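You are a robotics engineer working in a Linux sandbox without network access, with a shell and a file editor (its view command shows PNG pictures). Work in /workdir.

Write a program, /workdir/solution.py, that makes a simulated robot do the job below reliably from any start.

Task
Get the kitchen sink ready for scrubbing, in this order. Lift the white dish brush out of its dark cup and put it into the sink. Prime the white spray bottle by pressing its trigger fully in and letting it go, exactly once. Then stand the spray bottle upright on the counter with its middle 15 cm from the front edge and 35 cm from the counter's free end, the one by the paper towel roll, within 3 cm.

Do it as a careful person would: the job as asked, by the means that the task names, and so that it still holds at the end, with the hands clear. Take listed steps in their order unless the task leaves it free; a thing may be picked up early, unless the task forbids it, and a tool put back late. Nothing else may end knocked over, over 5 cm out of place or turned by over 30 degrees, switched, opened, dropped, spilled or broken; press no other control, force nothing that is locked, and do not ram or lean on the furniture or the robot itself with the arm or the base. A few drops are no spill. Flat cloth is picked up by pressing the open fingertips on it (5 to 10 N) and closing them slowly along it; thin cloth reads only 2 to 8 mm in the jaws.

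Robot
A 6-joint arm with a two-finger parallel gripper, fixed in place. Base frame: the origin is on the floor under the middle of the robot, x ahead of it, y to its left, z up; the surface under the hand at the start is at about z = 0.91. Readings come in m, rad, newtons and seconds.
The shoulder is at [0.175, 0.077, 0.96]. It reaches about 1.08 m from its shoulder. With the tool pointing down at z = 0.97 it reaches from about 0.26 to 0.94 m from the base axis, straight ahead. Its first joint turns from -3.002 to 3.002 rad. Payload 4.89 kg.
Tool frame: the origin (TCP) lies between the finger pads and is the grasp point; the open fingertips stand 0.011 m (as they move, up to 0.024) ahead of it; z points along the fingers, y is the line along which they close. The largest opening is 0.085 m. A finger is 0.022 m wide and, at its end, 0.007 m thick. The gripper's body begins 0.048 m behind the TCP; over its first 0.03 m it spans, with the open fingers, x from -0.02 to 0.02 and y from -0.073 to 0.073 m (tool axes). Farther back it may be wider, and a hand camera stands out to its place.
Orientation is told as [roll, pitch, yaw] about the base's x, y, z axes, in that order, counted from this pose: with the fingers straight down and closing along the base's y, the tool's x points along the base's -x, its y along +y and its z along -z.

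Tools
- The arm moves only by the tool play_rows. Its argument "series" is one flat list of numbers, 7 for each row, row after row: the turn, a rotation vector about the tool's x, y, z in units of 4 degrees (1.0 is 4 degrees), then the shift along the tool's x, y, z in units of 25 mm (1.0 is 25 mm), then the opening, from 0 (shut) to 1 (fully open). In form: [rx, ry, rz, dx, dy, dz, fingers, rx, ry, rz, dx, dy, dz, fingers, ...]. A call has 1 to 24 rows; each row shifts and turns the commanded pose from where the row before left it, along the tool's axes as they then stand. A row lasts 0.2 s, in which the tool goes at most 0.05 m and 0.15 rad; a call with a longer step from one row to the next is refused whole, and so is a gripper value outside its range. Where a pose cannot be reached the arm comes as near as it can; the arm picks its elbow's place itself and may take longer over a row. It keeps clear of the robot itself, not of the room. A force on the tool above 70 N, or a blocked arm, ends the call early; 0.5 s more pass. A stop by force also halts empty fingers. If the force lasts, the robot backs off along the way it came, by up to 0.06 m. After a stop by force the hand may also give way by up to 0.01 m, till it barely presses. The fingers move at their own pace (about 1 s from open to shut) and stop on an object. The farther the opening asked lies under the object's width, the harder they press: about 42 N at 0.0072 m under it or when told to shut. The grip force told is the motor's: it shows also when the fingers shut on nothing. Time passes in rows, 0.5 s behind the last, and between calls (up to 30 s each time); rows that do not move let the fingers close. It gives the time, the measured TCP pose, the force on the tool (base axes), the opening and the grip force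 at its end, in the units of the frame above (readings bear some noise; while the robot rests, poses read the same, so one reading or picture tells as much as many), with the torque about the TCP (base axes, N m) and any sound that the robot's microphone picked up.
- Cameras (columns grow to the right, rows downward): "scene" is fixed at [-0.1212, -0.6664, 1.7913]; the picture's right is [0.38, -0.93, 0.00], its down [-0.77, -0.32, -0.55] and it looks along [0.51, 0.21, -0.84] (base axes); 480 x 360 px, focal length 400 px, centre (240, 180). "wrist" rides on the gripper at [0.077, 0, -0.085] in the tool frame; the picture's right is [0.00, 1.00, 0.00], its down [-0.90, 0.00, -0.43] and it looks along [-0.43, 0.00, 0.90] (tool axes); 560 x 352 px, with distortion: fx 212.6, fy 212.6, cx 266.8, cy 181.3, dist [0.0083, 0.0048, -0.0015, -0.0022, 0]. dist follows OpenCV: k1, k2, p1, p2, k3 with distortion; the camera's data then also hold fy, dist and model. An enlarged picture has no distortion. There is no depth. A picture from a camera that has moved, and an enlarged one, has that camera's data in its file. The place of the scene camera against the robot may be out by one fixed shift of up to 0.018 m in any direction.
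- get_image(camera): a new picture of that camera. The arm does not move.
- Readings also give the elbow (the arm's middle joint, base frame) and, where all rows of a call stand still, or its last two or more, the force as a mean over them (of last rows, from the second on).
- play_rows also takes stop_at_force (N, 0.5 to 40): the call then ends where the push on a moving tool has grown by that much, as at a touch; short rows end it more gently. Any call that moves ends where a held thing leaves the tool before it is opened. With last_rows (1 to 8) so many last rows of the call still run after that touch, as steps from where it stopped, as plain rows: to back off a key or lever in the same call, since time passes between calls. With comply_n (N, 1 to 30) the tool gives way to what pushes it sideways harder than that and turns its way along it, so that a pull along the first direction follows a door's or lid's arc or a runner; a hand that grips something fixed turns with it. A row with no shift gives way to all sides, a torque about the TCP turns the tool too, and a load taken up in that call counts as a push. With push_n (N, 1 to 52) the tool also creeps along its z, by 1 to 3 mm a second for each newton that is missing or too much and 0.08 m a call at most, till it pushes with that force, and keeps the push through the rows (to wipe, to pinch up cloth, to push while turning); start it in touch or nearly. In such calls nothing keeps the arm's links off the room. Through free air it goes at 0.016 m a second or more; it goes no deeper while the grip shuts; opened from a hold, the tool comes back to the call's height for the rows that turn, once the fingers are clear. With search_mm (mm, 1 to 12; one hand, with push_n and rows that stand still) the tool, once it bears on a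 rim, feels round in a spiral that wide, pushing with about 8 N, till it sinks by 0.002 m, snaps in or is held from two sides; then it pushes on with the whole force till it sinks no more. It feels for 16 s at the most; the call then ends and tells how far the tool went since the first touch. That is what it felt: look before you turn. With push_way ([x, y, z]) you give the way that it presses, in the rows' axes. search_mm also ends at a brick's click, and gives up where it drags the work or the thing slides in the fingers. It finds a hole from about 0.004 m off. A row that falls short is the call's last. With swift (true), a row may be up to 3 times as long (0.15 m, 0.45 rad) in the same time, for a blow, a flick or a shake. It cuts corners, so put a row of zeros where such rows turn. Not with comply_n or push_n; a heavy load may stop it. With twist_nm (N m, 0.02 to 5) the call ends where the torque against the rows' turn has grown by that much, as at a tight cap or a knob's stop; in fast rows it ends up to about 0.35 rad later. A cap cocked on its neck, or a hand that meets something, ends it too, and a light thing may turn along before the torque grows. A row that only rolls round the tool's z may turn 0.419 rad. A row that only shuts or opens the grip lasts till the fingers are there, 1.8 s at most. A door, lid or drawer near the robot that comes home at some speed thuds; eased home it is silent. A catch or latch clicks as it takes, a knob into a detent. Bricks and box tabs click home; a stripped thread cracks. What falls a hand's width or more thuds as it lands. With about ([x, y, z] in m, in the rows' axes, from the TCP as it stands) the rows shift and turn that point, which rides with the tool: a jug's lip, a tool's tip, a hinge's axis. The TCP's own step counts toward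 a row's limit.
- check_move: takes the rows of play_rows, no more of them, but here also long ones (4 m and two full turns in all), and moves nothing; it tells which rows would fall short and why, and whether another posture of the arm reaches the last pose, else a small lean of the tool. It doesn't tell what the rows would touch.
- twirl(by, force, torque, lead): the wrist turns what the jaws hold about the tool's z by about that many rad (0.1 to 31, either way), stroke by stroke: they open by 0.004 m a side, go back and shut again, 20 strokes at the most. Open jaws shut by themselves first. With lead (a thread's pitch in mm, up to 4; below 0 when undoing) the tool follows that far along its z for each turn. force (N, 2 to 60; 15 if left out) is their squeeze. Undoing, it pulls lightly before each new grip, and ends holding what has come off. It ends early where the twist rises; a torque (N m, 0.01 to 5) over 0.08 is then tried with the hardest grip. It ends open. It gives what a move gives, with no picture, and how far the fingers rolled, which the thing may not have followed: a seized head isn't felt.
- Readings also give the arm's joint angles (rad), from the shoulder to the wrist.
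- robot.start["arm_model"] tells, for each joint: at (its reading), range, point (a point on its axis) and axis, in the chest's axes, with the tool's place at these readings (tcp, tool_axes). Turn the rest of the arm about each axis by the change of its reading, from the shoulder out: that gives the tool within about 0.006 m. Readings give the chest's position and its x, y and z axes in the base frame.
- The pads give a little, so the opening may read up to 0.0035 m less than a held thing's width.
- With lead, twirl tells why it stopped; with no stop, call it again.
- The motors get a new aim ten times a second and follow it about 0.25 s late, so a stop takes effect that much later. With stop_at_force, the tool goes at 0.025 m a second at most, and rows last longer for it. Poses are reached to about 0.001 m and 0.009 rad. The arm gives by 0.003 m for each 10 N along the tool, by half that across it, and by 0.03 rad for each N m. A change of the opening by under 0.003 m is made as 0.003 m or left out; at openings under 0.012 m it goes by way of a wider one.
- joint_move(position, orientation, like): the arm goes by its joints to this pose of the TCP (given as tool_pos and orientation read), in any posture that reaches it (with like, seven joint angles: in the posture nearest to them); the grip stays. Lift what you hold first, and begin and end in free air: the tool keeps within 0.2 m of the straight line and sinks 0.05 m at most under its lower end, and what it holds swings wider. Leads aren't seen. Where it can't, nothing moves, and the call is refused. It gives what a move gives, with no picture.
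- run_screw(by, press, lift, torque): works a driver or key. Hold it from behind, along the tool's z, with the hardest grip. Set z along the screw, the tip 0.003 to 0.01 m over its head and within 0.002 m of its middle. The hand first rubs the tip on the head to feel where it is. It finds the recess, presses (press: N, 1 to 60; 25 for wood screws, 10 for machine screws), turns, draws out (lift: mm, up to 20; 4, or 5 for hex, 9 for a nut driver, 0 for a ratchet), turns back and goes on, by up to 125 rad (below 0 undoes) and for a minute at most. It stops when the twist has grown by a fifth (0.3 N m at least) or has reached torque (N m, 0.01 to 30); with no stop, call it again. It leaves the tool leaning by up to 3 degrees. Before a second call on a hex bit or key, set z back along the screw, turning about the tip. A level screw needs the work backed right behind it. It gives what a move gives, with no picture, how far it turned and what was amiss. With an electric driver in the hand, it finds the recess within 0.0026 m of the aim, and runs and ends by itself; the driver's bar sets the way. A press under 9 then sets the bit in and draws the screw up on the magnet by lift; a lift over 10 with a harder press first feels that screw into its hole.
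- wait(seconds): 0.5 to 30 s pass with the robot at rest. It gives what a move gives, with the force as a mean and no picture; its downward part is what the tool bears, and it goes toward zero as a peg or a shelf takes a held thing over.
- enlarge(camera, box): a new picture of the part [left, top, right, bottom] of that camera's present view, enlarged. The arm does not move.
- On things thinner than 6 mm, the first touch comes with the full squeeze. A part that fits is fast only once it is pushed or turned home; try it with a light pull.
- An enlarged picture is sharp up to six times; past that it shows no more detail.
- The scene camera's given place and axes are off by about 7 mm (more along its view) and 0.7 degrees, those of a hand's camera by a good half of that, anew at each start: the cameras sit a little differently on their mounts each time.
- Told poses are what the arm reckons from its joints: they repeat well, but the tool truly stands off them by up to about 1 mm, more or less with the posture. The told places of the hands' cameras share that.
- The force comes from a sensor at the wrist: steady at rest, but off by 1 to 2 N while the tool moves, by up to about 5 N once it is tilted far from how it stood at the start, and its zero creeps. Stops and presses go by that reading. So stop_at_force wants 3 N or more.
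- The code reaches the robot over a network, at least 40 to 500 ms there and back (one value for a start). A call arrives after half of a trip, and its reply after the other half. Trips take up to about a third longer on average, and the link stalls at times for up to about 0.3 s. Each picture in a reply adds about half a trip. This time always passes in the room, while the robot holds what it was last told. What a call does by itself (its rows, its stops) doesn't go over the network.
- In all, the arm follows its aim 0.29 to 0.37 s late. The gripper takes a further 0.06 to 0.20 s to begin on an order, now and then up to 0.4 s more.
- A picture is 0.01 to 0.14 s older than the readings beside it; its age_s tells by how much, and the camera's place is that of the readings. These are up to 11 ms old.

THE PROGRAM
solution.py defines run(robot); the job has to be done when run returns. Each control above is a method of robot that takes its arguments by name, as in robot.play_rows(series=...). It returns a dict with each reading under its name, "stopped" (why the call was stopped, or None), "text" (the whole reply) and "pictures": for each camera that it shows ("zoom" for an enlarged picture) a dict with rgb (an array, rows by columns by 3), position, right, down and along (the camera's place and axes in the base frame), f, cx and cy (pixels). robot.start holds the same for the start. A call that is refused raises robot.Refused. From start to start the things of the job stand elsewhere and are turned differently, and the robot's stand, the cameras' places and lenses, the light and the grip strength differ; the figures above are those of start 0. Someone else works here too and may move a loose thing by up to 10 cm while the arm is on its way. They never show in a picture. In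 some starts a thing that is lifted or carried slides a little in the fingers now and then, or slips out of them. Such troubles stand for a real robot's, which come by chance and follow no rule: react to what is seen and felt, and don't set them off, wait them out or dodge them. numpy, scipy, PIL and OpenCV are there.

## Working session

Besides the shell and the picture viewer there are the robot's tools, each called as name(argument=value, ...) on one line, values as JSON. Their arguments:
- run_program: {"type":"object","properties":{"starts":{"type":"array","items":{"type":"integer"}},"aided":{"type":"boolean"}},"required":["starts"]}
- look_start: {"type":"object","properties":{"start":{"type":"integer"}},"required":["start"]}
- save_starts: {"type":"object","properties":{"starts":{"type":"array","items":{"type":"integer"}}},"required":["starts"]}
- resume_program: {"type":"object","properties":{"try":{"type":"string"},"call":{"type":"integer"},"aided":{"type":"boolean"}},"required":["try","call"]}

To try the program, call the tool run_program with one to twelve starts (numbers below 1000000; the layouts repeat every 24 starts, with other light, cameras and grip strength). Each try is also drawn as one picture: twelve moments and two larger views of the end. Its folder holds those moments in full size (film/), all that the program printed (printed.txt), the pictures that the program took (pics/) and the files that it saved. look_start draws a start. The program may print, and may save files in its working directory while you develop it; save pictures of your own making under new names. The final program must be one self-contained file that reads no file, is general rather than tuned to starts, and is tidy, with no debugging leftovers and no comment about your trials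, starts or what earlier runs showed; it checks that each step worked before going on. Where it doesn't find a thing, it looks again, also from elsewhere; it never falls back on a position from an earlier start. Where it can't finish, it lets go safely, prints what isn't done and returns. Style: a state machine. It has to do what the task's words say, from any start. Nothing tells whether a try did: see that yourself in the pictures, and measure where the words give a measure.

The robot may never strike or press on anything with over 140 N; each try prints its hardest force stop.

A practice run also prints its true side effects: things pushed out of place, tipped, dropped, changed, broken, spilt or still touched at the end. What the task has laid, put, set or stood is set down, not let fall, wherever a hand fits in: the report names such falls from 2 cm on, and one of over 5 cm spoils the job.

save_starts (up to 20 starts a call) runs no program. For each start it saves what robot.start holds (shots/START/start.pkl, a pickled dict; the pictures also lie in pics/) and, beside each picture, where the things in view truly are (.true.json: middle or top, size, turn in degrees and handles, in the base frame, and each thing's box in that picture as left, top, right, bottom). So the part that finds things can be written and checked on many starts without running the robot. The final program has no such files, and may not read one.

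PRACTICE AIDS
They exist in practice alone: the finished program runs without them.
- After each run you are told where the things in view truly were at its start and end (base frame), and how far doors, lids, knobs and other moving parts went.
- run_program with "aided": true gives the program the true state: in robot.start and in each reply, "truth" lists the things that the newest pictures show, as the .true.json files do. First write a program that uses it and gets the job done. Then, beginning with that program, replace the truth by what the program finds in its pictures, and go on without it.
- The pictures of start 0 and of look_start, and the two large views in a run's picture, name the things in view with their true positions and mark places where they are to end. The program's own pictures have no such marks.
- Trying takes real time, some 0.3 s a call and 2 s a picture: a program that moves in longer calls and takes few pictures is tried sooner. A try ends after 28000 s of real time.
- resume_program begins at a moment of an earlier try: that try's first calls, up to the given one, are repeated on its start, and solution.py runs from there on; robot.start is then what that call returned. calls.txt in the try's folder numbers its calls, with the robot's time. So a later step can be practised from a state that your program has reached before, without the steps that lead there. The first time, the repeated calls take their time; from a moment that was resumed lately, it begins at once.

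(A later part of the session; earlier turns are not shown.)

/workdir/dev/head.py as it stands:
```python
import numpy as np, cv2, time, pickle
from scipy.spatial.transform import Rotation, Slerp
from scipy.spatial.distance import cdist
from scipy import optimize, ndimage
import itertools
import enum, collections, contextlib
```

```bash
cd /workdir && wc -l src/*.py dev/head.py dev/hooks.py && cat src/f_grasp.py src/g_job.py
```

```text
  102 src/a_geom.py
  186 src/b_arm.py
  221 src/c_see.py
  232 src/d_things.py
  102 src/e_hand.py
   45 src/f_grasp.py
  420 src/g_job.py
    6 dev/head.py
   53 dev/hooks.py
 1367 total
# ---------------------------------------------------------------- ways to take and put things

def cup_under(brush):
    """The cup's pose if the brush stands in it, else None."""
    way = brush.R @ HANDLE_WAY
    if way[2] > -0.7 or brush.p[2] < COUNTER_HEIGHT + CUP_HEIGHT:
        return None
    neck = brush.world(on_handle(0.0))
    inside = neck + way * (COUNTER_HEIGHT + 0.065 - neck[2]) / way[2]
    return Pose(inside - 0.065 * UP, np.eye(3))


def brush_grasps(brush, kitchen):
    """Tool poses in the brush's frame: on the head where that is raised, else on the handle."""
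    floor = ground(kitchen, brush.p)
    if brush.p[2] > floor + 0.08:
        for lean, side, flip in itertools.product(np.radians(np.arange(45, 110, 10)), (-1, 1), (-1, 1)):
            z = side * np.sin(lean) * Y - np.cos(lean) * UP
            yield Pose([0.004, 0, 0], axes(z, flip * UP)).backed(0.006)
        return
    way = brush.R @ HANDLE_WAY
    for distance, lean, tilt, flip in itertools.product((0.045, 0.07), (0, -0.4, 0.4), (0, -0.3, 0.3), (-1, 1)):
        spot = brush.world(on_handle(distance))
        spot[2] = max(spot[2], floor + 0.026)
        z = -UP + lean * way + tilt * np.cross(way, UP)
        yield brush.inverse() @ Pose(spot, axes(z, flip * way))


def trigger_grasps():
    """Tool poses in the bottle's frame, with one finger before the trigger and one behind the neck.

    They are low enough to pass under the head, with the camera below, where it sees the trigger.
    """
    for side in (1, -1):
        for tilt, height in ((0.45, 0.196), (0.6, 0.194), (0.78, 0.191)):
            z = side * np.cos(tilt) * Y - np.sin(tilt) * UP
            yield Pose([0.015, 0, height], axes(z, -UP)).backed(0.003)


def bottle_grasps():
    """Tool poses in the bottle's frame that take its head from above, by the flat sides."""
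    for flip, lean in itertools.product((1, -1), (0, 0.25, -0.25, 0.5, -0.5)):
        yield Pose([0, 0, 0.254], axes(np.sin(lean) * X - np.cos(lean) * UP, flip * X))


# ---------------------------------------------------------------- the job

BOTTLE_GOAL = np.array([0.15, -0.35, 0.0])  # in the kitchen's frame
STAND_OFF = 0.08                            # where an approach begins
AMPLE, TIGHT = 0.035, 0.008                 # clearances: more doesn't matter, less won't do
TRIES = 8                                   # for each of the job's steps
# Sides to look from: (angle from the counter's front toward its free end, angle above level).
SIDES = np.radians([(20, 30), (-65, 35), (0, 85), (55, 45), (-35, 60), (-10, 20)])


class State(enum.Enum):
    SURVEY = enum.auto()
    FIND_BRUSH = enum.auto()
    TAKE_BRUSH = enum.auto()
    LAY_BRUSH = enum.auto()
    CHECK_BRUSH = enum.auto()
    FIND_BOTTLE = enum.auto()
    PRIME = enum.auto()
    TAKE_BOTTLE = enum.auto()
    STAND_BOTTLE = enum.auto()
    CHECK_BOTTLE = enum.auto()
    RECOVER = enum.auto()
    GIVE_UP = enum.auto()
    END = enum.auto()


class Step(enum.Enum):
    COUNTER = "finding the counter"
    BRUSH = "putting the brush into the sink"
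    PRIME = "priming the spray bottle"
    STAND = "standing the spray bottle in its place"


class Job:
    """What is known of the room, and a method for each state that returns the next one."""

    def __init__(self, robot):
        self.hand = Hand(robot)
        self.arm = self.hand.arm
        self.rng = np.random.default_rng(0)
        self.views = [self.hand.as_view(*named) for named in robot.start["pictures"].items()]
        self.kitchen = self.bottle = self.brush = self.cup = self.soap = None
        self.held = None  # the held thing's pose in the tool frame
        self.to_do = list(Step)
        self.setbacks = collections.Counter()

    # ---- keeping clear

    def things(self, without=()):
        shapes = {"bottle": (self.bottle, BOTTLE), "brush": (self.brush, BRUSH),
                  "cup": (self.cup, CUP), "soap": (self.soap, SOAP)}
        return [placed(pose, balls) for name, (pose, balls) in shapes.items()
                if pose is not None and name not in without]

    def space(self, width=MAX_WIDTH, load=(), without=()):
        tool = np.vstack([hand_balls(width), *load])
        return Space(self.arm, self.kitchen, FURNITURE, self.things(without), tool)

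    def above_clutter(self, tool):
        return Space(self.arm, self.kitchen, CLUTTER, [], tool)

    def way_to(self, goal, space):
        """A way through free air, over the top of the loose things if there is one, or None."""
        for spaces in ([space, self.above_clutter(space.tool)], [space]):
            for way in itertools.islice(routes(spaces, self.hand.pose, goal, self.rng), 3):
                if self.hand.can_follow(way):
                    return way
        return None

    def travel(self, goals, space=None, step=FAST):
        """Go to the first of these poses to which there is a way; returns its index."""
        for index, goal in enumerate(goals[:4]):
            way = self.way_to(goal, space or self.space())
            if way is not None:
                self.hand.go(way, step)
                return index
        raise Trouble("no clear way")

    def face(self, target, side, distance):
        """Bring the hand camera to look at a target, as nearly from this side as there is room."""
        off = self.rng.normal(size=(400, 3)) * np.linspace(0, 0.5, 400)[:, None]
        ways = unit(heading(np.pi - side[0]) * np.cos(side[1]) + UP * np.sin(side[1]) + off)
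        poses = [viewpoint(target + distance * self.kitchen.R @ way, target, self.rng.normal(size=3))
                 for way in ways]
        space = self.space()
        clear, q = space.clearance(*stacked(poses))
        clear = np.minimum(clear, self.above_clutter(space.tool).clearance(*stacked(poses))[0] + 0.015)
        cost = (np.linalg.norm(off, axis=1) + 20 * np.maximum(0.06 - clear, 0)
                + 0.12 * np.linalg.norm(q - self.arm.angles(self.hand.pose), axis=1))
        self.travel([poses[i] for i in np.argsort(cost) if clear[i] > 0.03])

    def back_off(self):
        """Draw the open hand back, along its fingers if there is room for that."""
        hand, space = self.hand, self.space(self.hand.width, without=["bottle", "brush"])
        here = hand.pose
        ends = [here.backed(STAND_OFF), here.backed(0.04).shifted(0.05 * UP), here.backed(0.04)]
        for end in ends:
            if space.least(here, end) > min(space.least(here) - 0.003, TIGHT):
                if hand.can_follow(straight(here, end)):
                    return hand.move(end, 2 * SLOW)

    # ---- looking

    def look_round(self):
        self.views = [self.hand.view("scene"), self.hand.view()]
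        self.note_things(self.views)

    def note_things(self, views):
        """Note roughly where the bottle and the soap stand; the later views count more."""
        for view in views:
            bottle, score = find_bottle([view], self.kitchen)
            if score > 0.5:
                self.bottle = bottle
            caps = (view.at_height(ray, COUNTER_HEIGHT + SOAP_CAP) for ray in view.blobs("green", 2))
            cap = next((cap for cap in caps if cap is not None and over_counter(self.kitchen, cap)), None)
            if cap is not None:
                self.soap = Pose(cap - SOAP_CAP * UP, np.eye(3))

    def close_views(self, spot, sides, distance, radius):
        views = []
        for side in sides:
            self.face(spot, side, distance)
            views.append(self.hand.close_view(spot, radius))
        return views

    def confirm_brush(self):
        view = self.hand.close_view(self.brush.p, 0.08)
        brush, _ = fit_brush([*self.views, view], self.brush, self.kitchen)
        score = max(Silhouette([view], BRUSH_PARTS, "purple", brush.p, 0.06, np.inf).score(brush),
                    handle_score([view], brush))
        log("confirm brush", self, brush, score, handle_score([view], brush), [view])
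        if score < 0.55 or brush.gap(self.brush)[0] > 0.015:
            raise Trouble("the brush isn't where it was")
        self.brush = brush

    def confirm_bottle(self):
        view = self.hand.close_view(self.bottle.world(BOTTLE_HEAD), 0.065)
        bottle, score = fit_bottle([view], self.bottle)
        log("confirm bottle", self, bottle, score, [view])
        shift, turned = bottle.gap(self.bottle)
        if score < 0.5 or shift > 0.022 or turned > 0.35:
            raise Trouble("the bottle isn't where it was")
        self.views.append(view)
        if len(self.views) > 1:
            self.bottle, score = fit_bottle(self.views, self.bottle)
            log("  joint bottle", self, self.bottle, score)

    # ---- the counter

    def survey(self):
        self.kitchen = find_kitchen(self.views)
        self.note_things(self.views)
        wrist_views = []
        for side in np.radians([(0, 72), (-40, 60), (30, 60), (0, 50)]):
            self.face(self.kitchen.world([0.16, -0.33, 0.0]), side, 0.55)
            wrist_views.append(self.hand.view())
            self.kitchen = refine_kitchen(wrist_views, self.kitchen)
            seen = edges_seen(wrist_views, self.kitchen)
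            if min(seen["front"], seen["rim"]) < 0.3 or seen["end"] < 0.08:
                self.kitchen = find_kitchen(self.views + wrist_views)
            elif len(wrist_views) > 1:
                log("kitchen", self, seen)
                self.views += wrist_views
                self.note_things(wrist_views)
                self.to_do.remove(Step.COUNTER)
                return State.FIND_BRUSH
        raise Trouble("the counter's edges weren't made out")

    # ---- the brush

    def find_brush(self):
        for sides in SIDES.reshape(-1, 2, 2):
            for spot in crossings(self.views, "purple", self.kitchen)[:1]:
                low = spot[2] < COUNTER_HEIGHT + CUP_HEIGHT
                views = self.close_views(spot, SIDES[[2, 4]] if low else sides, 0.45 if low else 0.3, 0.16)
                for spot in crossings(views, "purple", self.kitchen)[:1]:
                    brush, score = brush_at(views, spot, self.kitchen)
                    log("brush", self, brush, score, handle_score(views, brush), views)
                    if score > 1.0:
                        self.brush, self.views = brush, views
                        self.cup = cup_under(brush) or self.cup
                        return State.CHECK_BRUSH if self.in_sink(brush) else State.TAKE_BRUSH
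            self.face(self.kitchen.world([0.25, -0.5, 0.0]), sides[0] + (0, 0.3), 0.6)
            self.look_round()
        raise Trouble("the brush wasn't found")

    def in_sink(self, brush):
        return all(in_bowl(self.kitchen, p, -0.01) and p[2] < COUNTER_HEIGHT
                   for p in (brush.p, brush.world(on_handle(BRUSH_END))))

    def drawn_out(self, grasp):
        """Where a grasp gets to when the brush is drawn up till its tail is clear of the cup."""
        way = UP if cup_under(self.brush) is None else unit(UP - self.brush.R @ HANDLE_WAY)
        rise = COUNTER_HEIGHT + CUP_HEIGHT + 0.04 - self.brush.world(on_handle(BRUSH_END))[2]
        return grasp.shifted(way * rise / way[2])

    def places_in_sink(self, held):
        """Tool poses that lay the brush, held like this, on the sink's floor; (worth, pose), best first."""
        spots = self.kitchen.world([(x, y, SINK_FLOOR) for x in (0.17, 0.21, 0.27)
                                    for y in (-0.58, -0.63, -0.82)])
        poses, costs = [], []
        for brush in LYING_BRUSHES:
            tool = brush @ held.inverse()
            if tool.R[2, 2] < -0.7:
                for spot in spots:
                    if in_bowl(self.kitchen, spot + brush.world(on_handle(BRUSH_END)), 0.06):
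                        poses.append(tool.shifted(spot))
                        costs.append(brush.p[2] + 0.02 * np.linalg.norm(spot - self.brush.p))
        if not poses:
            return []
        p, R = stacked(poses)
        space = self.space(0.06, without=["brush"])
        low, q = space.clearance(p, R)
        clear = np.minimum(*(space.clearance(p + rise * UP, R)[0] for rise in (0.04, 0.1)))
        turning = np.linalg.norm(q - self.arm.angles(self.brush @ held.inverse()), axis=1)
        worth = np.minimum(clear, 0.045) - costs - 0.004 * turning
        return [(worth[i], poses[i]) for i in np.argsort(-worth) if low[i] > 0.002 and clear[i] > 0.02]

    def take_brush(self):
        hand, space = self.hand, self.space(without=["brush"])
        neighbours = Space(self.arm, self.kitchen, FURNITURE[:0], self.things(["brush", "cup"]), space.tool)
        options = []
        for grasp in brush_grasps(self.brush, self.kitchen):
            pose = self.brush @ grasp
            room = space.least(pose.backed(STAND_OFF), pose, self.drawn_out(pose))
            places = self.places_in_sink(grasp.inverse()) if room > TIGHT else []
            if places:
                apart = min(neighbours.least(pose.backed(STAND_OFF), pose), 0.12)
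                options.append((min(room, AMPLE) + 0.2 * apart + places[0][0], grasp))
        grasps = [grasp for _, grasp in sorted(options, key=lambda option: -option[0])]
        grasp = grasps[self.travel([(self.brush @ grasp).backed(STAND_OFF) for grasp in grasps])]
        log("grasp", self, self.brush @ grasp, len(grasps))
        self.confirm_brush()
        hand.move(self.brush @ grasp, SLOW, stop_at_force=TOUCH)
        self.confirm_brush()
        hand.grip(0.06, 0.045, 0.035, 0.025, 0, 0, 0)
        log("gripped", hand.width, hand.force)
        if not hand.holds():
            raise Trouble("the fingers missed the brush")
        self.held = grasp.inverse()
        hand.move(self.drawn_out(hand.pose), SLOW, stop_at_force=2 * TOUCH)
        return State.LAY_BRUSH

    def lay_brush(self):
        hand = self.hand
        places = [pose for _, pose in self.places_in_sink(self.held)[::3]]
        carrying = self.space(hand.width, [placed(self.held, BRUSH)], without=["brush"])
        place = places[self.travel([pose.shifted(0.08 * UP) for pose in places], carrying, CAREFUL)]
        log("place", self, place)
        hand.lower(0.05, SLOW)
        hand.lower(hand.pose.p[2] - place.p[2] + 0.02, CREEP)
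        log("touched", hand.pose.p[2] - place.p[2], hand.force, hand.width)
        if not hand.holds() or hand.pose.p[2] > place.p[2] + 0.035:
            raise Trouble("the brush didn't get to the sink's floor")
        self.brush = hand.pose @ self.held
        self.release(0.06)
        return State.CHECK_BRUSH

    def check_brush(self):
        middle = self.brush.world(on_handle(0.08))
        views = self.close_views(middle, SIDES[[2, 4]], 0.42, 0.16)
        brush, score = brush_near(views, self.brush, self.kitchen)
        log("laid brush", self, brush, score, handle_score(views, brush), views)
        if handle_score(views, brush) < 0.5 or not self.in_sink(brush):
            raise Trouble("the brush isn't seen in the sink")
        self.brush = brush
        self.to_do.remove(Step.BRUSH)
        return State.FIND_BOTTLE

    # ---- the bottle

    def find_bottle(self):
        for sides in SIDES.reshape(-1, 2, 2):
            if self.bottle is not None:
                views = self.close_views(self.bottle.world(BOTTLE_HEAD), sides[::-1], 0.27, 0.12)
                bottle, score = find_bottle(views, self.kitchen)
                log("bottle", self, bottle, score, views)
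                if score > 0.55:
                    self.bottle, self.views = bottle, views
                    return State.PRIME if Step.PRIME in self.to_do else State.TAKE_BOTTLE
            self.face(self.kitchen.world([0.15, -0.25, 0.1]), sides[0] + (0, 0.3), 0.5)
            self.look_round()
        raise Trouble("the bottle wasn't found")

    def standing(self):
        """The bottle's pose, with its base put level with the counter's top."""
        return Pose([*self.bottle.p[:2], COUNTER_HEIGHT], self.bottle.R)

    def reach_bottle(self, grasps, opening, *then):
        """Bring the open fingers to the first of the grasps with room, also for the shifts that follow."""
        hand, space = self.hand, self.space(opening, without=["bottle"])

        def room(grasp):
            pose = self.standing() @ grasp
            return min(space.least(pose.backed(STAND_OFF), pose, *map(pose.shifted, then)), AMPLE)

        grasps = [grasp for grasp in sorted(grasps, key=lambda g: -room(g)) if room(grasp) > TIGHT]
        grasp = grasps[self.travel([(self.standing() @ grasp).backed(STAND_OFF) for grasp in grasps])]
        log("grasp", self, self.standing() @ grasp, room(grasp))
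        hand.grip(opening)
        for _ in range(2):
            self.confirm_bottle()
            hand.move(self.standing() @ grasp, SLOW, stop_at_force=TOUCH)
        return grasp

    def prime(self):
        """Squeeze trigger and neck together; the hand follows their middle, so the bottle stays put."""
        hand = self.hand
        self.reach_bottle(trigger_grasps(), MAX_WIDTH)
        widths = [0.078, 0.071, 0.065, 0.061, 0.057, 0.053, 0.049]
        stroke = [hand.pose.shifted(self.bottle.R[:, 0] * np.clip((width - TRIGGER_OUT) / 2, -0.006, 0))
                  for width in widths]
        hand.play(stroke + stroke[-1:] * 5, widths + [0.04, 0, 0, 0, 0])
        pressed = abs(hand.width - TRIGGER_IN) < 0.005
        log("pressed", hand.width, hand.force)
        if pressed:
            self.to_do.remove(Step.PRIME)
        hand.play(stroke[::-1] + stroke[:1], widths[::-1] + [MAX_WIDTH])
        if not pressed:
            raise Trouble("the trigger didn't go in")
        self.back_off()
        self.views = []
        self.confirm_bottle()
        return State.TAKE_BOTTLE

    def take_bottle(self):
        hand = self.hand
        shift = self.kitchen.world(BOTTLE_GOAL) - self.standing().p
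        grasp = self.reach_bottle(bottle_grasps(), 0.055, shift, shift + STAND_OFF * UP)
        hand.grip(0.045, 0.035, 0.028, 0.022, 0, 0, 0)
        log("gripped", hand.width, hand.force)
        if not 0.018 < hand.width < 0.036:
            raise Trouble("the fingers missed the bottle")
        self.held = grasp.inverse()
        return State.STAND_BOTTLE

    def level_way(self, start, end):
        """A way for the held bottle just over the counter, round whatever stands between."""
        space = self.space(self.hand.width, [placed(self.held, BOTTLE)], without=["bottle"])
        needed = min(space.least(start) - 0.002, space.least(end) - 0.002, TIGHT)
        for spread in np.linspace(0, 0.12, 60):
            via = Pose((start.p + end.p) / 2 + spread * self.rng.normal(size=3) * (1, 1, 0), start.R)
            if space.least(start, via, end) > needed:
                return straight(start, via, end)
        raise Trouble("no clear way for the bottle")

    def stand_bottle(self):
        hand, lift = self.hand, 0.018
        place = hand.pose.shifted(self.kitchen.world(BOTTLE_GOAL) - (hand.pose @ self.held).p)
        way = self.level_way(hand.pose.shifted(lift * UP), place.shifted(lift * UP))
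        hand.move(hand.pose.shifted(lift * UP), SLOW)
        log("lifted", hand.width, hand.force)
        hand.go(way, SLOW, stop_at_force=TOUCH)
        if not hand.lower(lift + 0.015, CREEP) or not hand.holds():
            raise Trouble("the bottle didn't come to stand")
        log("touched", hand.pose.p[2] - place.p[2], hand.force, hand.width)
        self.bottle = hand.pose @ self.held
        self.release(0.05)
        return State.CHECK_BOTTLE

    def check_bottle(self):
        self.views = []
        self.confirm_bottle()
        self.face(self.bottle.world(BOTTLE_HEAD), SIDES[0], 0.3)
        self.confirm_bottle()
        if np.linalg.norm((self.kitchen.local(self.bottle.p) - BOTTLE_GOAL)[:2]) > 0.014:
            raise Trouble("the bottle stands beside its place")
        self.to_do.remove(Step.STAND)
        return State.END

    # ---- letting go and starting over

    def release(self, opening):
        """Open slowly from a thing that is set down, and leave it."""
        if self.hand.width < opening - 0.003:
            self.hand.grip(*np.linspace(self.hand.width, opening, 8))
        self.held = None
        self.back_off()
        self.hand.grip(MAX_WIDTH)

    def let_go(self):
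        """Set down what is held, right where it is, and get the hand free."""
        if self.held is not None and self.hand.holds():
            self.hand.lower(self.hand.pose.p[2] - ground(self.kitchen, self.hand.pose.p), CREEP)
        self.release(MAX_WIDTH if self.hand.width > 0.04 else 0.06)

    def recover(self):
        step = self.to_do[0]
        if step is Step.COUNTER:
            return State.SURVEY
        if step is Step.BRUSH and self.held is not None and self.hand.holds():
            self.hand.move(self.hand.pose.shifted(0.03 * UP), SLOW)
            return State.LAY_BRUSH
        self.let_go()
        self.look_round()
        return State.FIND_BRUSH if step is Step.BRUSH else State.FIND_BOTTLE

    def give_up(self):
        print("Not done: " + "; ".join(step.value for step in self.to_do) + ".")
        with contextlib.suppress(Trouble):
            self.let_go()
        return State.END

    def advance(self, state):
        """Run one state; a setback leads to another try at the step, while tries are left."""
        try:
            return getattr(self, state.name.lower())()
        except Trouble as trouble:
            step = self.to_do[0]
            print(f"While {step.value}: {trouble}")
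            log("TROUBLE", trouble)
            self.setbacks[step] += 1
            return State.RECOVER if self.setbacks[step] < TRIES else State.GIVE_UP


def run(robot):
    job, state = Job(robot), State.SURVEY
    while state is not State.END:
        log("STATE", state.name)
        state = job.advance(state)
```

```bash
cd /workdir && cat src/e_hand.py dev/hooks.py dev/head.py dev/build.sh dev/exp_press2.py
```

```text
# ---------------------------------------------------------------- driving the robot

FAST, CAREFUL, SLOW, CREEP = 0.04, 0.02, 0.005, 0.002  # metres a row
MAX_ROWS = 24
TOUCH = 5.0  # newtons


class Trouble(Exception):
    """A step didn't work out."""


class Hand:
    """The robot's arm, gripper and cameras, with the latest readings."""

    def __init__(self, robot):
        self.robot, self.arm = robot, Arm(robot.start)
        self.read(robot.start)
        self.opening = min(self.width, MAX_WIDTH)
        self.camera = View(robot.start["pictures"]["wrist"], [])
        self.mount = self.pose.inverse() @ self.camera.pose
        self.mount_error = mount_error(self.camera, self.pose)

    def read(self, reply):
        turned = Rotation.from_euler("xyz", reply["orientation"]).as_matrix()
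        self.pose = Pose(reply["tool_pos"], turned @ TOOL_DOWN)
        self.width, self.force = reply["width"], np.array(reply["contact_force"])
        self.stopped = reply.get("stopped")

    def series(self, poses, openings):
        rows = [np.r_[a.rotation_to(b) / np.radians(4), a.local(b.p) / 0.025, min(opening / MAX_WIDTH, 1)]
                for a, b, opening in zip([self.pose, *poses], poses, openings)]
        return np.concatenate(rows).tolist()

    def play(self, poses, openings, **options):
        try:
            reply = self.robot.play_rows(series=self.series(poses, openings), **options)
        except self.robot.Refused as refusal:
            raise Trouble(f"a move was refused ({refusal})") from refusal
        self.read(reply)
        self.opening = openings[-1]
        if "out of reach" in reply["text"]:
            raise Trouble("the arm fell short")

    def can_follow(self, way):
        picks = np.linspace(0, len(way[0]) - 1, MAX_ROWS + 1).astype(int)[1:]
        poses = [Pose(way[0][i], way[1][i]) for i in picks]
        try:
            reply = self.robot.check_move(series=self.series(poses, [self.opening] * len(poses)))
        except self.robot.Refused:
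            return False
        if "fall short" in reply["text"]: log("CHECK", reply["text"][:90], self.arm.angles(poses[-1]))
        return "fall short" not in reply["text"]

    def follow(self, way, step, **options):
        """Go along a way; tells whether the end was reached without a stop."""
        poses = paced(way, step)
        for first in range(0, len(poses), MAX_ROWS):
            part = poses[first:first + MAX_ROWS]
            self.play(part, [self.opening] * len(part), **options)
            if self.stopped:
                return False
        return True

    def go(self, way, step, **options):
        """Go along a way on which nothing should stop the hand."""
        if not self.follow(way, step, **options):
            raise Trouble(self.stopped)

    def move(self, goal, step, **options):
        self.go(straight(self.pose, goal), step, **options)

    def lower(self, depth, step):
        """Go down till something bears the hand or its load; tells whether it did."""
        return not self.follow(straight(self.pose, self.pose.shifted(-depth * UP)), step,
                               stop_at_force=TOUCH)

    def grip(self, *openings):
        """Take the fingers through these openings, where the hand stands."""
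        if openings != (self.opening,):
            self.play([self.pose] * len(openings), openings)

    def holds(self):
        return self.opening == 0 and self.width > 0.008

    def as_view(self, camera, picture):
        if camera == "wrist":
            picture = dict(picture, position=picture["position"] + self.pose.R @ self.mount_error)
        return View(picture, self.arm.balls(self.pose, self.width))

    def view(self, camera="wrist"):
        return self.as_view(camera, self.robot.get_image(camera=camera)["pictures"][camera])

    def close_view(self, centre, radius):
        """The hand camera's picture, enlarged on a ball if that is in sight."""
        self.camera.pose = self.pose @ self.mount
        window = self.camera.window(centre, radius)
        if window is None:
            return self.view()
        reply = self.robot.enlarge(camera="wrist", box=np.concatenate(window).tolist())
        return self.as_view("wrist", reply["pictures"]["zoom"])



# ======== development hooks
import sys; sys.path.insert(0,'/workdir/dev')
_n=[0]; _t0=time.process_time()
_oldinit=View.__init__
def _init(self,picture,balls):
    _oldinit(self,picture,balls); self.rgb=picture['rgb']; self.raw=(picture,balls)
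View.__init__=_init
def _draw(v,pose,parts,mask):
    im=v.rgb.copy()
    im[cv2.morphologyEx(v.masks[mask].astype(np.uint8),cv2.MORPH_GRADIENT,np.ones((2,2)))>0]=(255,255,0)
    if pose is not None:
        for P,l in parts: cv2.polylines(im,[cv2.convexHull(np.rint(v.project(pose.world(P))).astype(np.int32))],True,(0,255,0) if l==2 else (0,160,160))
    return im
_HP=[(np.vstack([on_handle(a)+ring(12)@axes(HANDLE_WAY,X).T*HANDLE_RADIUS for a in ab]),0) for ab in((0,WHITE_END),(WHITE_END,BRUSH_END))]
import lib as _lib
_T={};_K=[None]
_oldread=Hand.read
def _read(self,reply):
    _oldread(self,reply)
    if _K[0] is None:
        for s in range(24):
            st=pickle.load(open(f'/workdir/shots/{s}/start.pkl','rb'))
            if np.linalg.norm(np.subtract(st['tool_pos'],reply['tool_pos']))<0.002 and np.linalg.norm(st['pictures']['scene']['position']-np.array(reply['pictures']['scene']['position']))<0.1:
                _T.update(_lib.start_truth(s));o,u,v=_lib.kframe(_T);_K[0]=Pose(o+UP*0.91,np.c_[u,v,UP])
        if _K[0] is None: _K[0]=False
    if 'truth' in reply: _T.update(_lib.truth(reply))
    print(reply['time'],np.round((_K[0].local(self.pose.p) if _K[0] else self.pose.p),3),self.width,self.force,self.stopped,[l for l in reply['text'].split('\n') if 'sound' in l.lower() or 'heard' in l.lower()],{n[:6]:np.round(_K[0].local(t['centre']),3).tolist() for n,t in _T.items() if _K[0] and n in('spray bottle','dish brush','brush cup','dish soap bottle')},file=open('reads.txt','a'))
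Hand.read=_read
def log(tag,*a):
    out=[];job=None;pose=None
    if tag=='peek':
        a[0].hand.view('scene');a[0].hand.view();return
    for x in a:
        if isinstance(x,Job): job=x
        elif isinstance(x,Pose):
            pose=x;L=(_K[0] or job.kitchen).inverse()@x
            if 'bottle' in tag:
                e=np.round(-x.local(_T['spray bottle']['centre'])*1000+(2,0,135)).astype(int).tolist() if _T else ''
                out.append(f"{np.round(L.p[:2],3).tolist()} yaw {np.degrees(np.arctan2(L.R[0,0],-L.R[1,0])):.0f} e{e}")
            else: out.append(f"{np.round(L.p,3).tolist()} x{np.round(L.R[:,0],2).tolist()} z{np.round(L.R[:,2],2).tolist()}".replace(' ',''))
        elif isinstance(x,list) and x and isinstance(x[0],View):
            for v in x:
                _n[0]+=1
                br='brush' in tag
                pickle.dump((tag,v.raw,dict(_T),pose and (pose.p,pose.R)),open(f'v{_n[0]:02d}.pkl','wb'))
                cv2.imwrite(f'ov{_n[0]:02d}.jpg',_draw(v,pose,BRUSH_PARTS+_HP if br else BOTTLE_PARTS,'purple' if br else 'orange')[...,::-1])
        elif isinstance(x,(float,np.floating)): out.append(f'{x:.3f}')
        elif isinstance(x,np.ndarray): out.append(str(np.round(x,2).tolist()))
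        elif isinstance(x,dict): out.append(str({k:round(float(v),2) for k,v in x.items()}))
        else: out.append(str(x))
    if tag=='kitchen' and _K[0]: out.append(f'goal err {np.round((_K[0].local(job.kitchen.world(BOTTLE_GOAL))-BOTTLE_GOAL)*1000,1)}')
    print(tag,*out,file=open('log.txt','a'))
import numpy as np, cv2, time, pickle
from scipy.spatial.transform import Rotation, Slerp
from scipy.spatial.distance import cdist
from scipy import optimize, ndimage
import itertools
import enum, collections, contextlib
cd /workdir; cat dev/head.py src/[a-y]_*.py dev/hooks.py > dev/core.py; cp dev/core.py solution.py; python3 -c "import sys;sys.path.insert(0,'dev');import core"
def run(robot):
    import sys;sys.path.insert(0,'/workdir/dev');import lib
    T={};last=[None]
    def rd(self,reply):
        turned = Rotation.from_euler("xyz", reply["orientation"]).as_matrix()
        self.pose = Pose(reply["tool_pos"], turned @ TOOL_DOWN)
        self.width, self.force = reply["width"], np.array(reply["contact_force"])
        self.stopped = reply.get("stopped");last[0]=reply
        if 'truth' in reply: T.update(lib.truth(reply))
    Hand.read=rd
    hand=Hand.__new__(Hand);hand.robot=robot;hand.read(robot.start);hand.opening=0.085
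    robot.get_image(camera='wrist');hand.grip(.085,.085)
    def B():
        t=T['spray bottle'];R=turn(UP,np.radians(t['yaw']-180));return Pose(np.array(t['centre'])-R@[0.002,0,0.135],R)
    tilt,h,back=0.45,0.202,0.003
    for name,phases in EXP:
        b=B();z=np.cos(tilt)*Y-np.sin(tilt)*UP
        g=b@Pose([0.0145,0,h],axes(z,-UP)).backed(back)
        hand.move(g.backed(0.04),0.01);hand.move(g,SLOW)
        C=lambda:np.round(b.local(T['spray bottle']['centre'])*1000-(2,0,135)).astype(int).tolist()
        out=name
        for ph in phases:
            hand.play([g.shifted(-x/1000*b.R[:,0]) for w,x in ph],[w/1000 for w,x in ph]);r=last[0]
            out+=f" | w{r['width']} f{r['finger_force']} t{T['spray bottle trigger']['now']} {C()} {r.get('heard','')}"
        hand.move(g.backed(0.06),0.01);hand.read(robot.wait(seconds=2))
        print(out,C(),np.round(np.degrees(b.rotation_to(B())[2])))
```

```bash
cd /workdir && cat src/a_geom.py src/b_arm.py
```

```text
# ---------------------------------------------------------------- geometry

X, Y, UP = np.eye(3)
TOOL_DOWN = np.diag([-1.0, 1.0, -1.0])      # tool axes at orientation [0, 0, 0]
CAMERA_AT = np.array([0.077, 0.0, -0.085])  # hand camera, in the tool frame
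CAMERA_ALONG = np.array([-0.43, 0.0, 0.903])
MAX_WIDTH = 0.085


def unit(v):
    v = np.asarray(v, float)
    return v / np.maximum(np.linalg.norm(v, axis=-1, keepdims=True), 1e-12)


def heading(angle):
    return np.stack([np.cos(angle), np.sin(angle), 0.0 * angle], -1)


def turn(axis, angle):
    return Rotation.from_rotvec(unit(axis) * angle).as_matrix()


def axes(z, x):
    """Right-handed axes with the given z, and x as near to the given x as can be."""
    z = unit(z)
    x = unit(x - z * np.sum(x * z, -1, keepdims=True))
    return np.stack([x, np.cross(z, x), z], -1)


class Pose:
    """A place and three axes."""

    def __init__(self, p, R):
        self.p, self.R = np.asarray(p, float), np.asarray(R, float)

    def __matmul__(self, other):
        return Pose(self.p + self.R @ other.p, self.R @ other.R)

    def inverse(self):
        return Pose(-self.R.T @ self.p, self.R.T)

    def world(self, points):
        return np.asarray(points, float) @ self.R.T + self.p

    def local(self, points):
        return (np.asarray(points, float) - self.p) @ self.R

    def shifted(self, shift):
        return Pose(self.p + shift, self.R)

    def backed(self, distance):
        return self.shifted(-distance * self.R[:, 2])

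    def rotation_to(self, other):
        return Rotation.from_matrix(self.R.T @ other.R).as_rotvec()

    def gap(self, other):
        return np.linalg.norm(other.p - self.p), np.linalg.norm(self.rotation_to(other))


def straight(*poses):
    """A way: places and axes at short steps along straight moves through the poses."""
    places, frames = [], []
    for a, b in zip(poses, poses[1:] or poses):
        distance, angle = a.gap(b)
        t = np.linspace(0, 1, int(max(distance / 0.015, angle / 0.06)) + 2)[:, None]
        places.append(a.p + t * (b.p - a.p))
        frames.append(a.R @ Rotation.from_rotvec(t * a.rotation_to(b)).as_matrix())
    return np.vstack(places), np.vstack(frames)


def stacked(poses):
    return np.array([pose.p for pose in poses]), np.array([pose.R for pose in poses])


def paced(way, step):
    """Poses along a way, at most a step apart, with half steps at both ends."""
    places, turns = way[0], Rotation.from_matrix(way[1])
    lengths = np.maximum(np.linalg.norm(np.diff(places, axis=0), axis=1),
                         0.3 * (turns[:-1].inv() * turns[1:]).magnitude())
    at = np.r_[0, np.cumsum(lengths + 1e-9)]
    count = int(np.ceil(at[-1] / step))
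    marks = np.minimum((np.arange(count + 1) + 0.5) / count, 1) * at[-1]
    return [Pose([np.interp(mark, at, column) for column in places.T], R)
            for mark, R in zip(marks, Slerp(at, turns)(marks).as_matrix())]


def viewpoint(eye, target, camera_side):
    """The tool pose whose camera looks from eye at target, mounted toward camera_side."""
    R = axes(target - eye, camera_side) @ axes(CAMERA_ALONG, X).T
    return Pose(eye - R @ CAMERA_AT, R)


def ball_row(a, b, radius, count):
    """Balls (x, y, z, radius) in a row from a to b."""
    return np.c_[np.linspace(a, b, count), np.full(count, radius)]


def placed(pose, balls):
    return np.c_[pose.world(balls[:, :3]), balls[:, 3]]


# ---------------------------------------------------------------- the arm and the room

def hand_balls(width):
    """The gripper, its camera and the last link as balls in the tool frame."""
    balls = [(0, 0, -0.07, 0.024), (0, 0, -0.10, 0.04), (0, 0, -0.135, 0.042),
             (0, 0, -0.17, 0.042), (0, 0, -0.205, 0.044), (0, 0, -0.242, 0.046),
             (0, 0, -0.27, 0.042), (0.086, 0, -0.103, 0.028), (0.055, 0, -0.125, 0.022)]
    tip = 0.013 - 0.15 * width
    for side in (-1, 1):
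        balls += [(0, side * (width / 2 + 0.004), tip, 0.011),
                  (0, side * (width / 2 + 0.008), tip - 0.02, 0.012),
                  (0, side * (width / 2 + 0.014), -0.04, 0.018),
                  (0, side * (0.036 + 0.2 * width), -0.065, 0.022)]
    return np.array(balls)


class Arm:
    """Closed-form kinematics of the arm in its elbow-up posture."""

    def __init__(self, start):
        model = start["arm_model"]
        point = np.array(model["point"]) + start["chest position"]
        lateral, wrist_axis = unit(model["axis"][1]), unit(model["axis"][5])
        self.foot = point[0]
        self.shoulder_out = (point[1] - point[0]) @ lateral
        self.forearm_out = (point[4] - point[0]) @ lateral
        self.wrist_out = (point[5] - point[0]) @ lateral
        self.upper = np.linalg.norm(np.cross(point[3] - point[1], lateral))
        self.fore = np.linalg.norm(np.cross(point[4] - point[3], lateral))
        self.link = abs((point[6] - point[5]) @ wrist_axis)
        self.hand = np.linalg.norm(np.cross(
            np.add(model["tcp"], start["chest position"]) - point[5], wrist_axis))
        self.limits = np.array(model["range"])[[0, 1, 3, 4, 5, 6]]
        self.limits[:2, 0] = -2.02, -1.3  # keep off the robot's mast,
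        self.limits[2] = 0.15, 2.8   # the stretched and the folded elbow
        self.limits[4] = 0.25, 2.7   # and the straight wrist

    def solve(self, p, R):
        """Joint angles and link balls for an array of tool poses."""
        x, z = R[:, :, 0], R[:, :, 2]
        wrist = p - self.hand * z - self.foot
        reach = np.hypot(wrist[:, 0], wrist[:, 1])
        q1 = np.arctan2(wrist[:, 1], wrist[:, 0]) - np.arcsin(np.minimum(self.wrist_out / reach, 1))
        ahead = heading(q1)
        lateral = np.cross(UP, ahead)
        q5 = np.arccos(np.clip((z * lateral).sum(1), -1, 1))
        link = unit(np.cross(z, lateral))
        knee = wrist - self.link * link
        r, h = (knee * ahead).sum(1), knee[:, 2]
        q3 = np.arccos(np.clip((r * r + h * h - self.upper ** 2 - self.fore ** 2)
                               / (2 * self.upper * self.fore), -1, 1))
        q2 = np.arctan2(r, h) - np.arctan2(self.fore * np.sin(q3), self.upper + self.fore * np.cos(q3))
        q4 = q2 + q3 + np.pi / 2 - np.arctan2((link * ahead).sum(1), link[:, 2])
        q4 = (q4 - self.limits[3].mean() + np.pi) % (2 * np.pi) + self.limits[3].mean() - np.pi
        q6 = np.arctan2((x * np.cross(link, z)).sum(1), -(x * link).sum(1))
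        elbow = self.upper * (ahead * np.sin(q2)[:, None] + UP * np.cos(q2)[:, None])
        fore_start = elbow + lateral * self.forearm_out
        fore_end = knee + lateral * (self.forearm_out - self.wrist_out)
        balls = [(knee + link * t, 0.044) for t in (-0.025, 0.015, 0.055)]
        balls += [(fore_end + lateral * t, 0.044) for t in (-0.025, 0.02, 0.07)]
        balls += [(fore_start + t * (fore_end - fore_start), 0.046) for t in np.arange(1, 9) / 9]
        balls += [(fore_start, 0.062), (elbow + lateral * self.shoulder_out, 0.07)]
        centres = np.stack([c for c, _ in balls], 1) + self.foot
        return np.c_[q1, q2, q3, q4, q5, q6], centres, np.array([radius for _, radius in balls])

    def forward(self, q):
        """The tool's places and axes for an array of joint angles."""
        ahead = heading(q[:, 0])
        lateral = np.cross(UP, ahead)
        _, q2, q3, q4, q5, q6 = q.T[..., None]
        upper, fore, link = (ahead * np.sin(a) + UP * np.cos(a)
                             for a in (q2, q2 + q3, q2 + q3 - q4 + np.pi / 2))
        z = lateral * np.cos(q5) + np.cross(lateral, link) * np.sin(q5)
        x = np.cross(link, z) * np.sin(q6) - link * np.cos(q6)
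        return (self.foot + self.upper * upper + self.fore * fore + self.link * link
                + self.wrist_out * lateral + self.hand * z), axes(z, x)

    def by_joints(self, *stops):
        """The way of the tool as the joints go evenly through these sets of angles."""
        return self.forward(np.vstack([np.linspace(a, b, int(np.abs(b - a).max() / 0.03) + 2)
                                       for a, b in zip(stops, stops[1:])]))

    def angles(self, pose):
        return self.solve(pose.p[None], pose.R[None])[0][0]

    def balls(self, pose, width):
        """The whole arm and hand as balls in the base frame."""
        _, centres, radii = self.solve(pose.p[None], pose.R[None])
        return np.vstack([np.c_[centres[0], radii], placed(pose, hand_balls(width))])

    def slack(self, q):
        """How far the joints are from an end, or from folding the hand onto the forearm."""
        ends = np.minimum(q - self.limits[:, 0], self.limits[:, 1] - q).min(1)
        return np.minimum(ends, q[:, 3] - 0.8 * q[:, 4] + 1.65)


# The kitchen's frame: the origin is the counter's corner between front edge and free end;
# x points to the wall, y out over the free end, z up. Boxes are (low corner, high corner).
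COUNTER_HEIGHT = 0.91
RIM = np.array([[0.038, -1.022], [0.570, -0.428]])
BOWL = np.array([[0.080, -0.980], [0.480, -0.470]])
SINK_FLOOR = -0.168
FURNITURE = np.array([
    [[0.00, -0.47, -0.9], [0.70, 0.00, 0.0]],         # counter: free end,
    [[0.00, -1.00, -0.9], [0.08, -0.40, 0.002]],      # front of the sink,
    [[0.48, -1.00, -0.9], [0.70, -0.40, 0.002]],      # behind it,
    [[0.00, -1.60, -0.9], [0.70, -0.98, 0.002]],      # beyond it
    [[0.00, -1.00, -0.9], [0.70, -0.40, SINK_FLOOR]],
    [[0.60, -1.60, -0.9], [0.90, 0.60, 1.5]],         # wall
    [[-2.0, 0.34, -0.9], [0.90, 1.00, 1.5]],          # beyond the free end
    [[0.425, -1.30, 0.265], [0.70, 0.00, 0.40]],      # spice shelf
    [[0.36, -1.60, 0.55], [0.70, 0.00, 1.5]],         # wall cabinet
    [[0.275, -0.745, 0.13], [0.55, -0.705, 0.195]],   # spout
    [[0.40, -0.745, 0.06], [0.55, -0.705, 0.195]],
    [[0.48, -0.83, 0.0], [0.58, -0.62, 0.15]],        # tap
    [[0.03, -1.60, 0.0], [0.60, -1.02, 0.30]],        # dish rack
    [[0.29, -0.155, 0.0], [0.60, -0.06, 0.29]],       # paper towel stand
    [[0.315, -0.186, 0.0], [0.60, -0.03, 0.29]],
    [[0.355, -0.12, 0.0], [0.38, -0.095, 0.335]],
])
CLUTTER = np.array([[[0.02, -0.46, -0.5], [0.60, 0.0, 0.275]]])  # wherever loose things may stand
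MAST = ball_row((0.061, -0.19, 1.621), (-0.085, -0.148, 1.336), 0.006, 12)  # the robot's own, base frame


def box_distance(points, boxes):
    out = np.maximum(boxes[:, 0] - points[..., None, :], points[..., None, :] - boxes[:, 1])
    return (np.linalg.norm(np.maximum(out, 0), axis=-1) + np.minimum(out.max(-1), 0)).min(-1, initial=9.0)


class Space:
    """Tells how clear of boxes in the kitchen and of loose things the arm, hand and load stay."""

    def __init__(self, arm, kitchen, boxes, things, tool):
        self.arm, self.kitchen, self.boxes, self.tool = arm, kitchen, boxes, tool
        self.things = np.vstack([MAST, *things])

    def clearance(self, p, R):
        """The clearance and the joint angles at each pose; a joint near its end counts as tight."""
        q, centres, radii = self.arm.solve(p, R)
        centres = np.hstack([centres, p[:, None] + np.einsum("nij,kj->nki", R, self.tool[:, :3])])
        radii = np.r_[radii, self.tool[:, 3]]
        to_things = cdist(centres.reshape(-1, 3), self.things[:, :3]) - self.things[:, 3]
        distance = np.minimum(box_distance(self.kitchen.local(centres), self.boxes),
                              to_things.min(1).reshape(len(p), -1))
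        return np.minimum((distance - radii).min(1), 0.2 * self.arm.slack(q)), q

    def along(self, way):
        clear, q = self.clearance(*way)
        clear[1:][np.abs(np.diff(q, axis=0)).max(1) > 0.35] = -1.0  # a joint would have to jump
        return clear

    def least(self, *poses):
        return self.along(straight(*poses)).min()


def routes(spaces, start, goal, rng, margin=0.03):
    """Yields ways from start to goal that are clear in all the spaces, short ones first."""
    arm = spaces[0].arm
    ends = np.array([start.p, goal.p])
    at_ends = [np.array([space.least(start), space.least(goal)]) for space in spaces]

    def is_clear(way):  # near its ends, a way may be as tight as they are
        allowed = 0.25 * cdist(way[0], ends) - 0.004
        return all((space.along(way) >= np.minimum(margin, (tight + allowed).min(1))).all()
                   for space, tight in zip(spaces, at_ends))

    if is_clear(straight(start, goal)):
        yield straight(start, goal)
    first, last = arm.angles(start), arm.angles(goal)
    vias = first + rng.uniform(0, 1, (1500, 1)) * (last - first)
    vias += rng.normal(size=vias.shape) * rng.uniform(0, 0.6, (len(vias), 1))
    vias = vias[arm.slack(vias) > 0.15]
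    for space in spaces:
        vias = vias[space.clearance(*arm.forward(vias))[0] > margin]
    length = (np.linalg.norm(vias - first, axis=1) + np.linalg.norm(vias - last, axis=1)
              + 5 * cdist(arm.forward(vias)[0], ends).sum(1))
    from_start, to_goal = [], []
    for via in vias[np.argsort(length)[:250]]:
        out, back = is_clear(arm.by_joints(first, via)), is_clear(arm.by_joints(via, last))
        if out and back:
            yield arm.by_joints(first, via, last)
        elif out or back:
            (from_start if out else to_goal).append(via)
    for a, b in itertools.product(from_start[:12], to_goal[:12]):
        if is_clear(arm.by_joints(a, b)):
            yield arm.by_joints(first, a, b, last)
```

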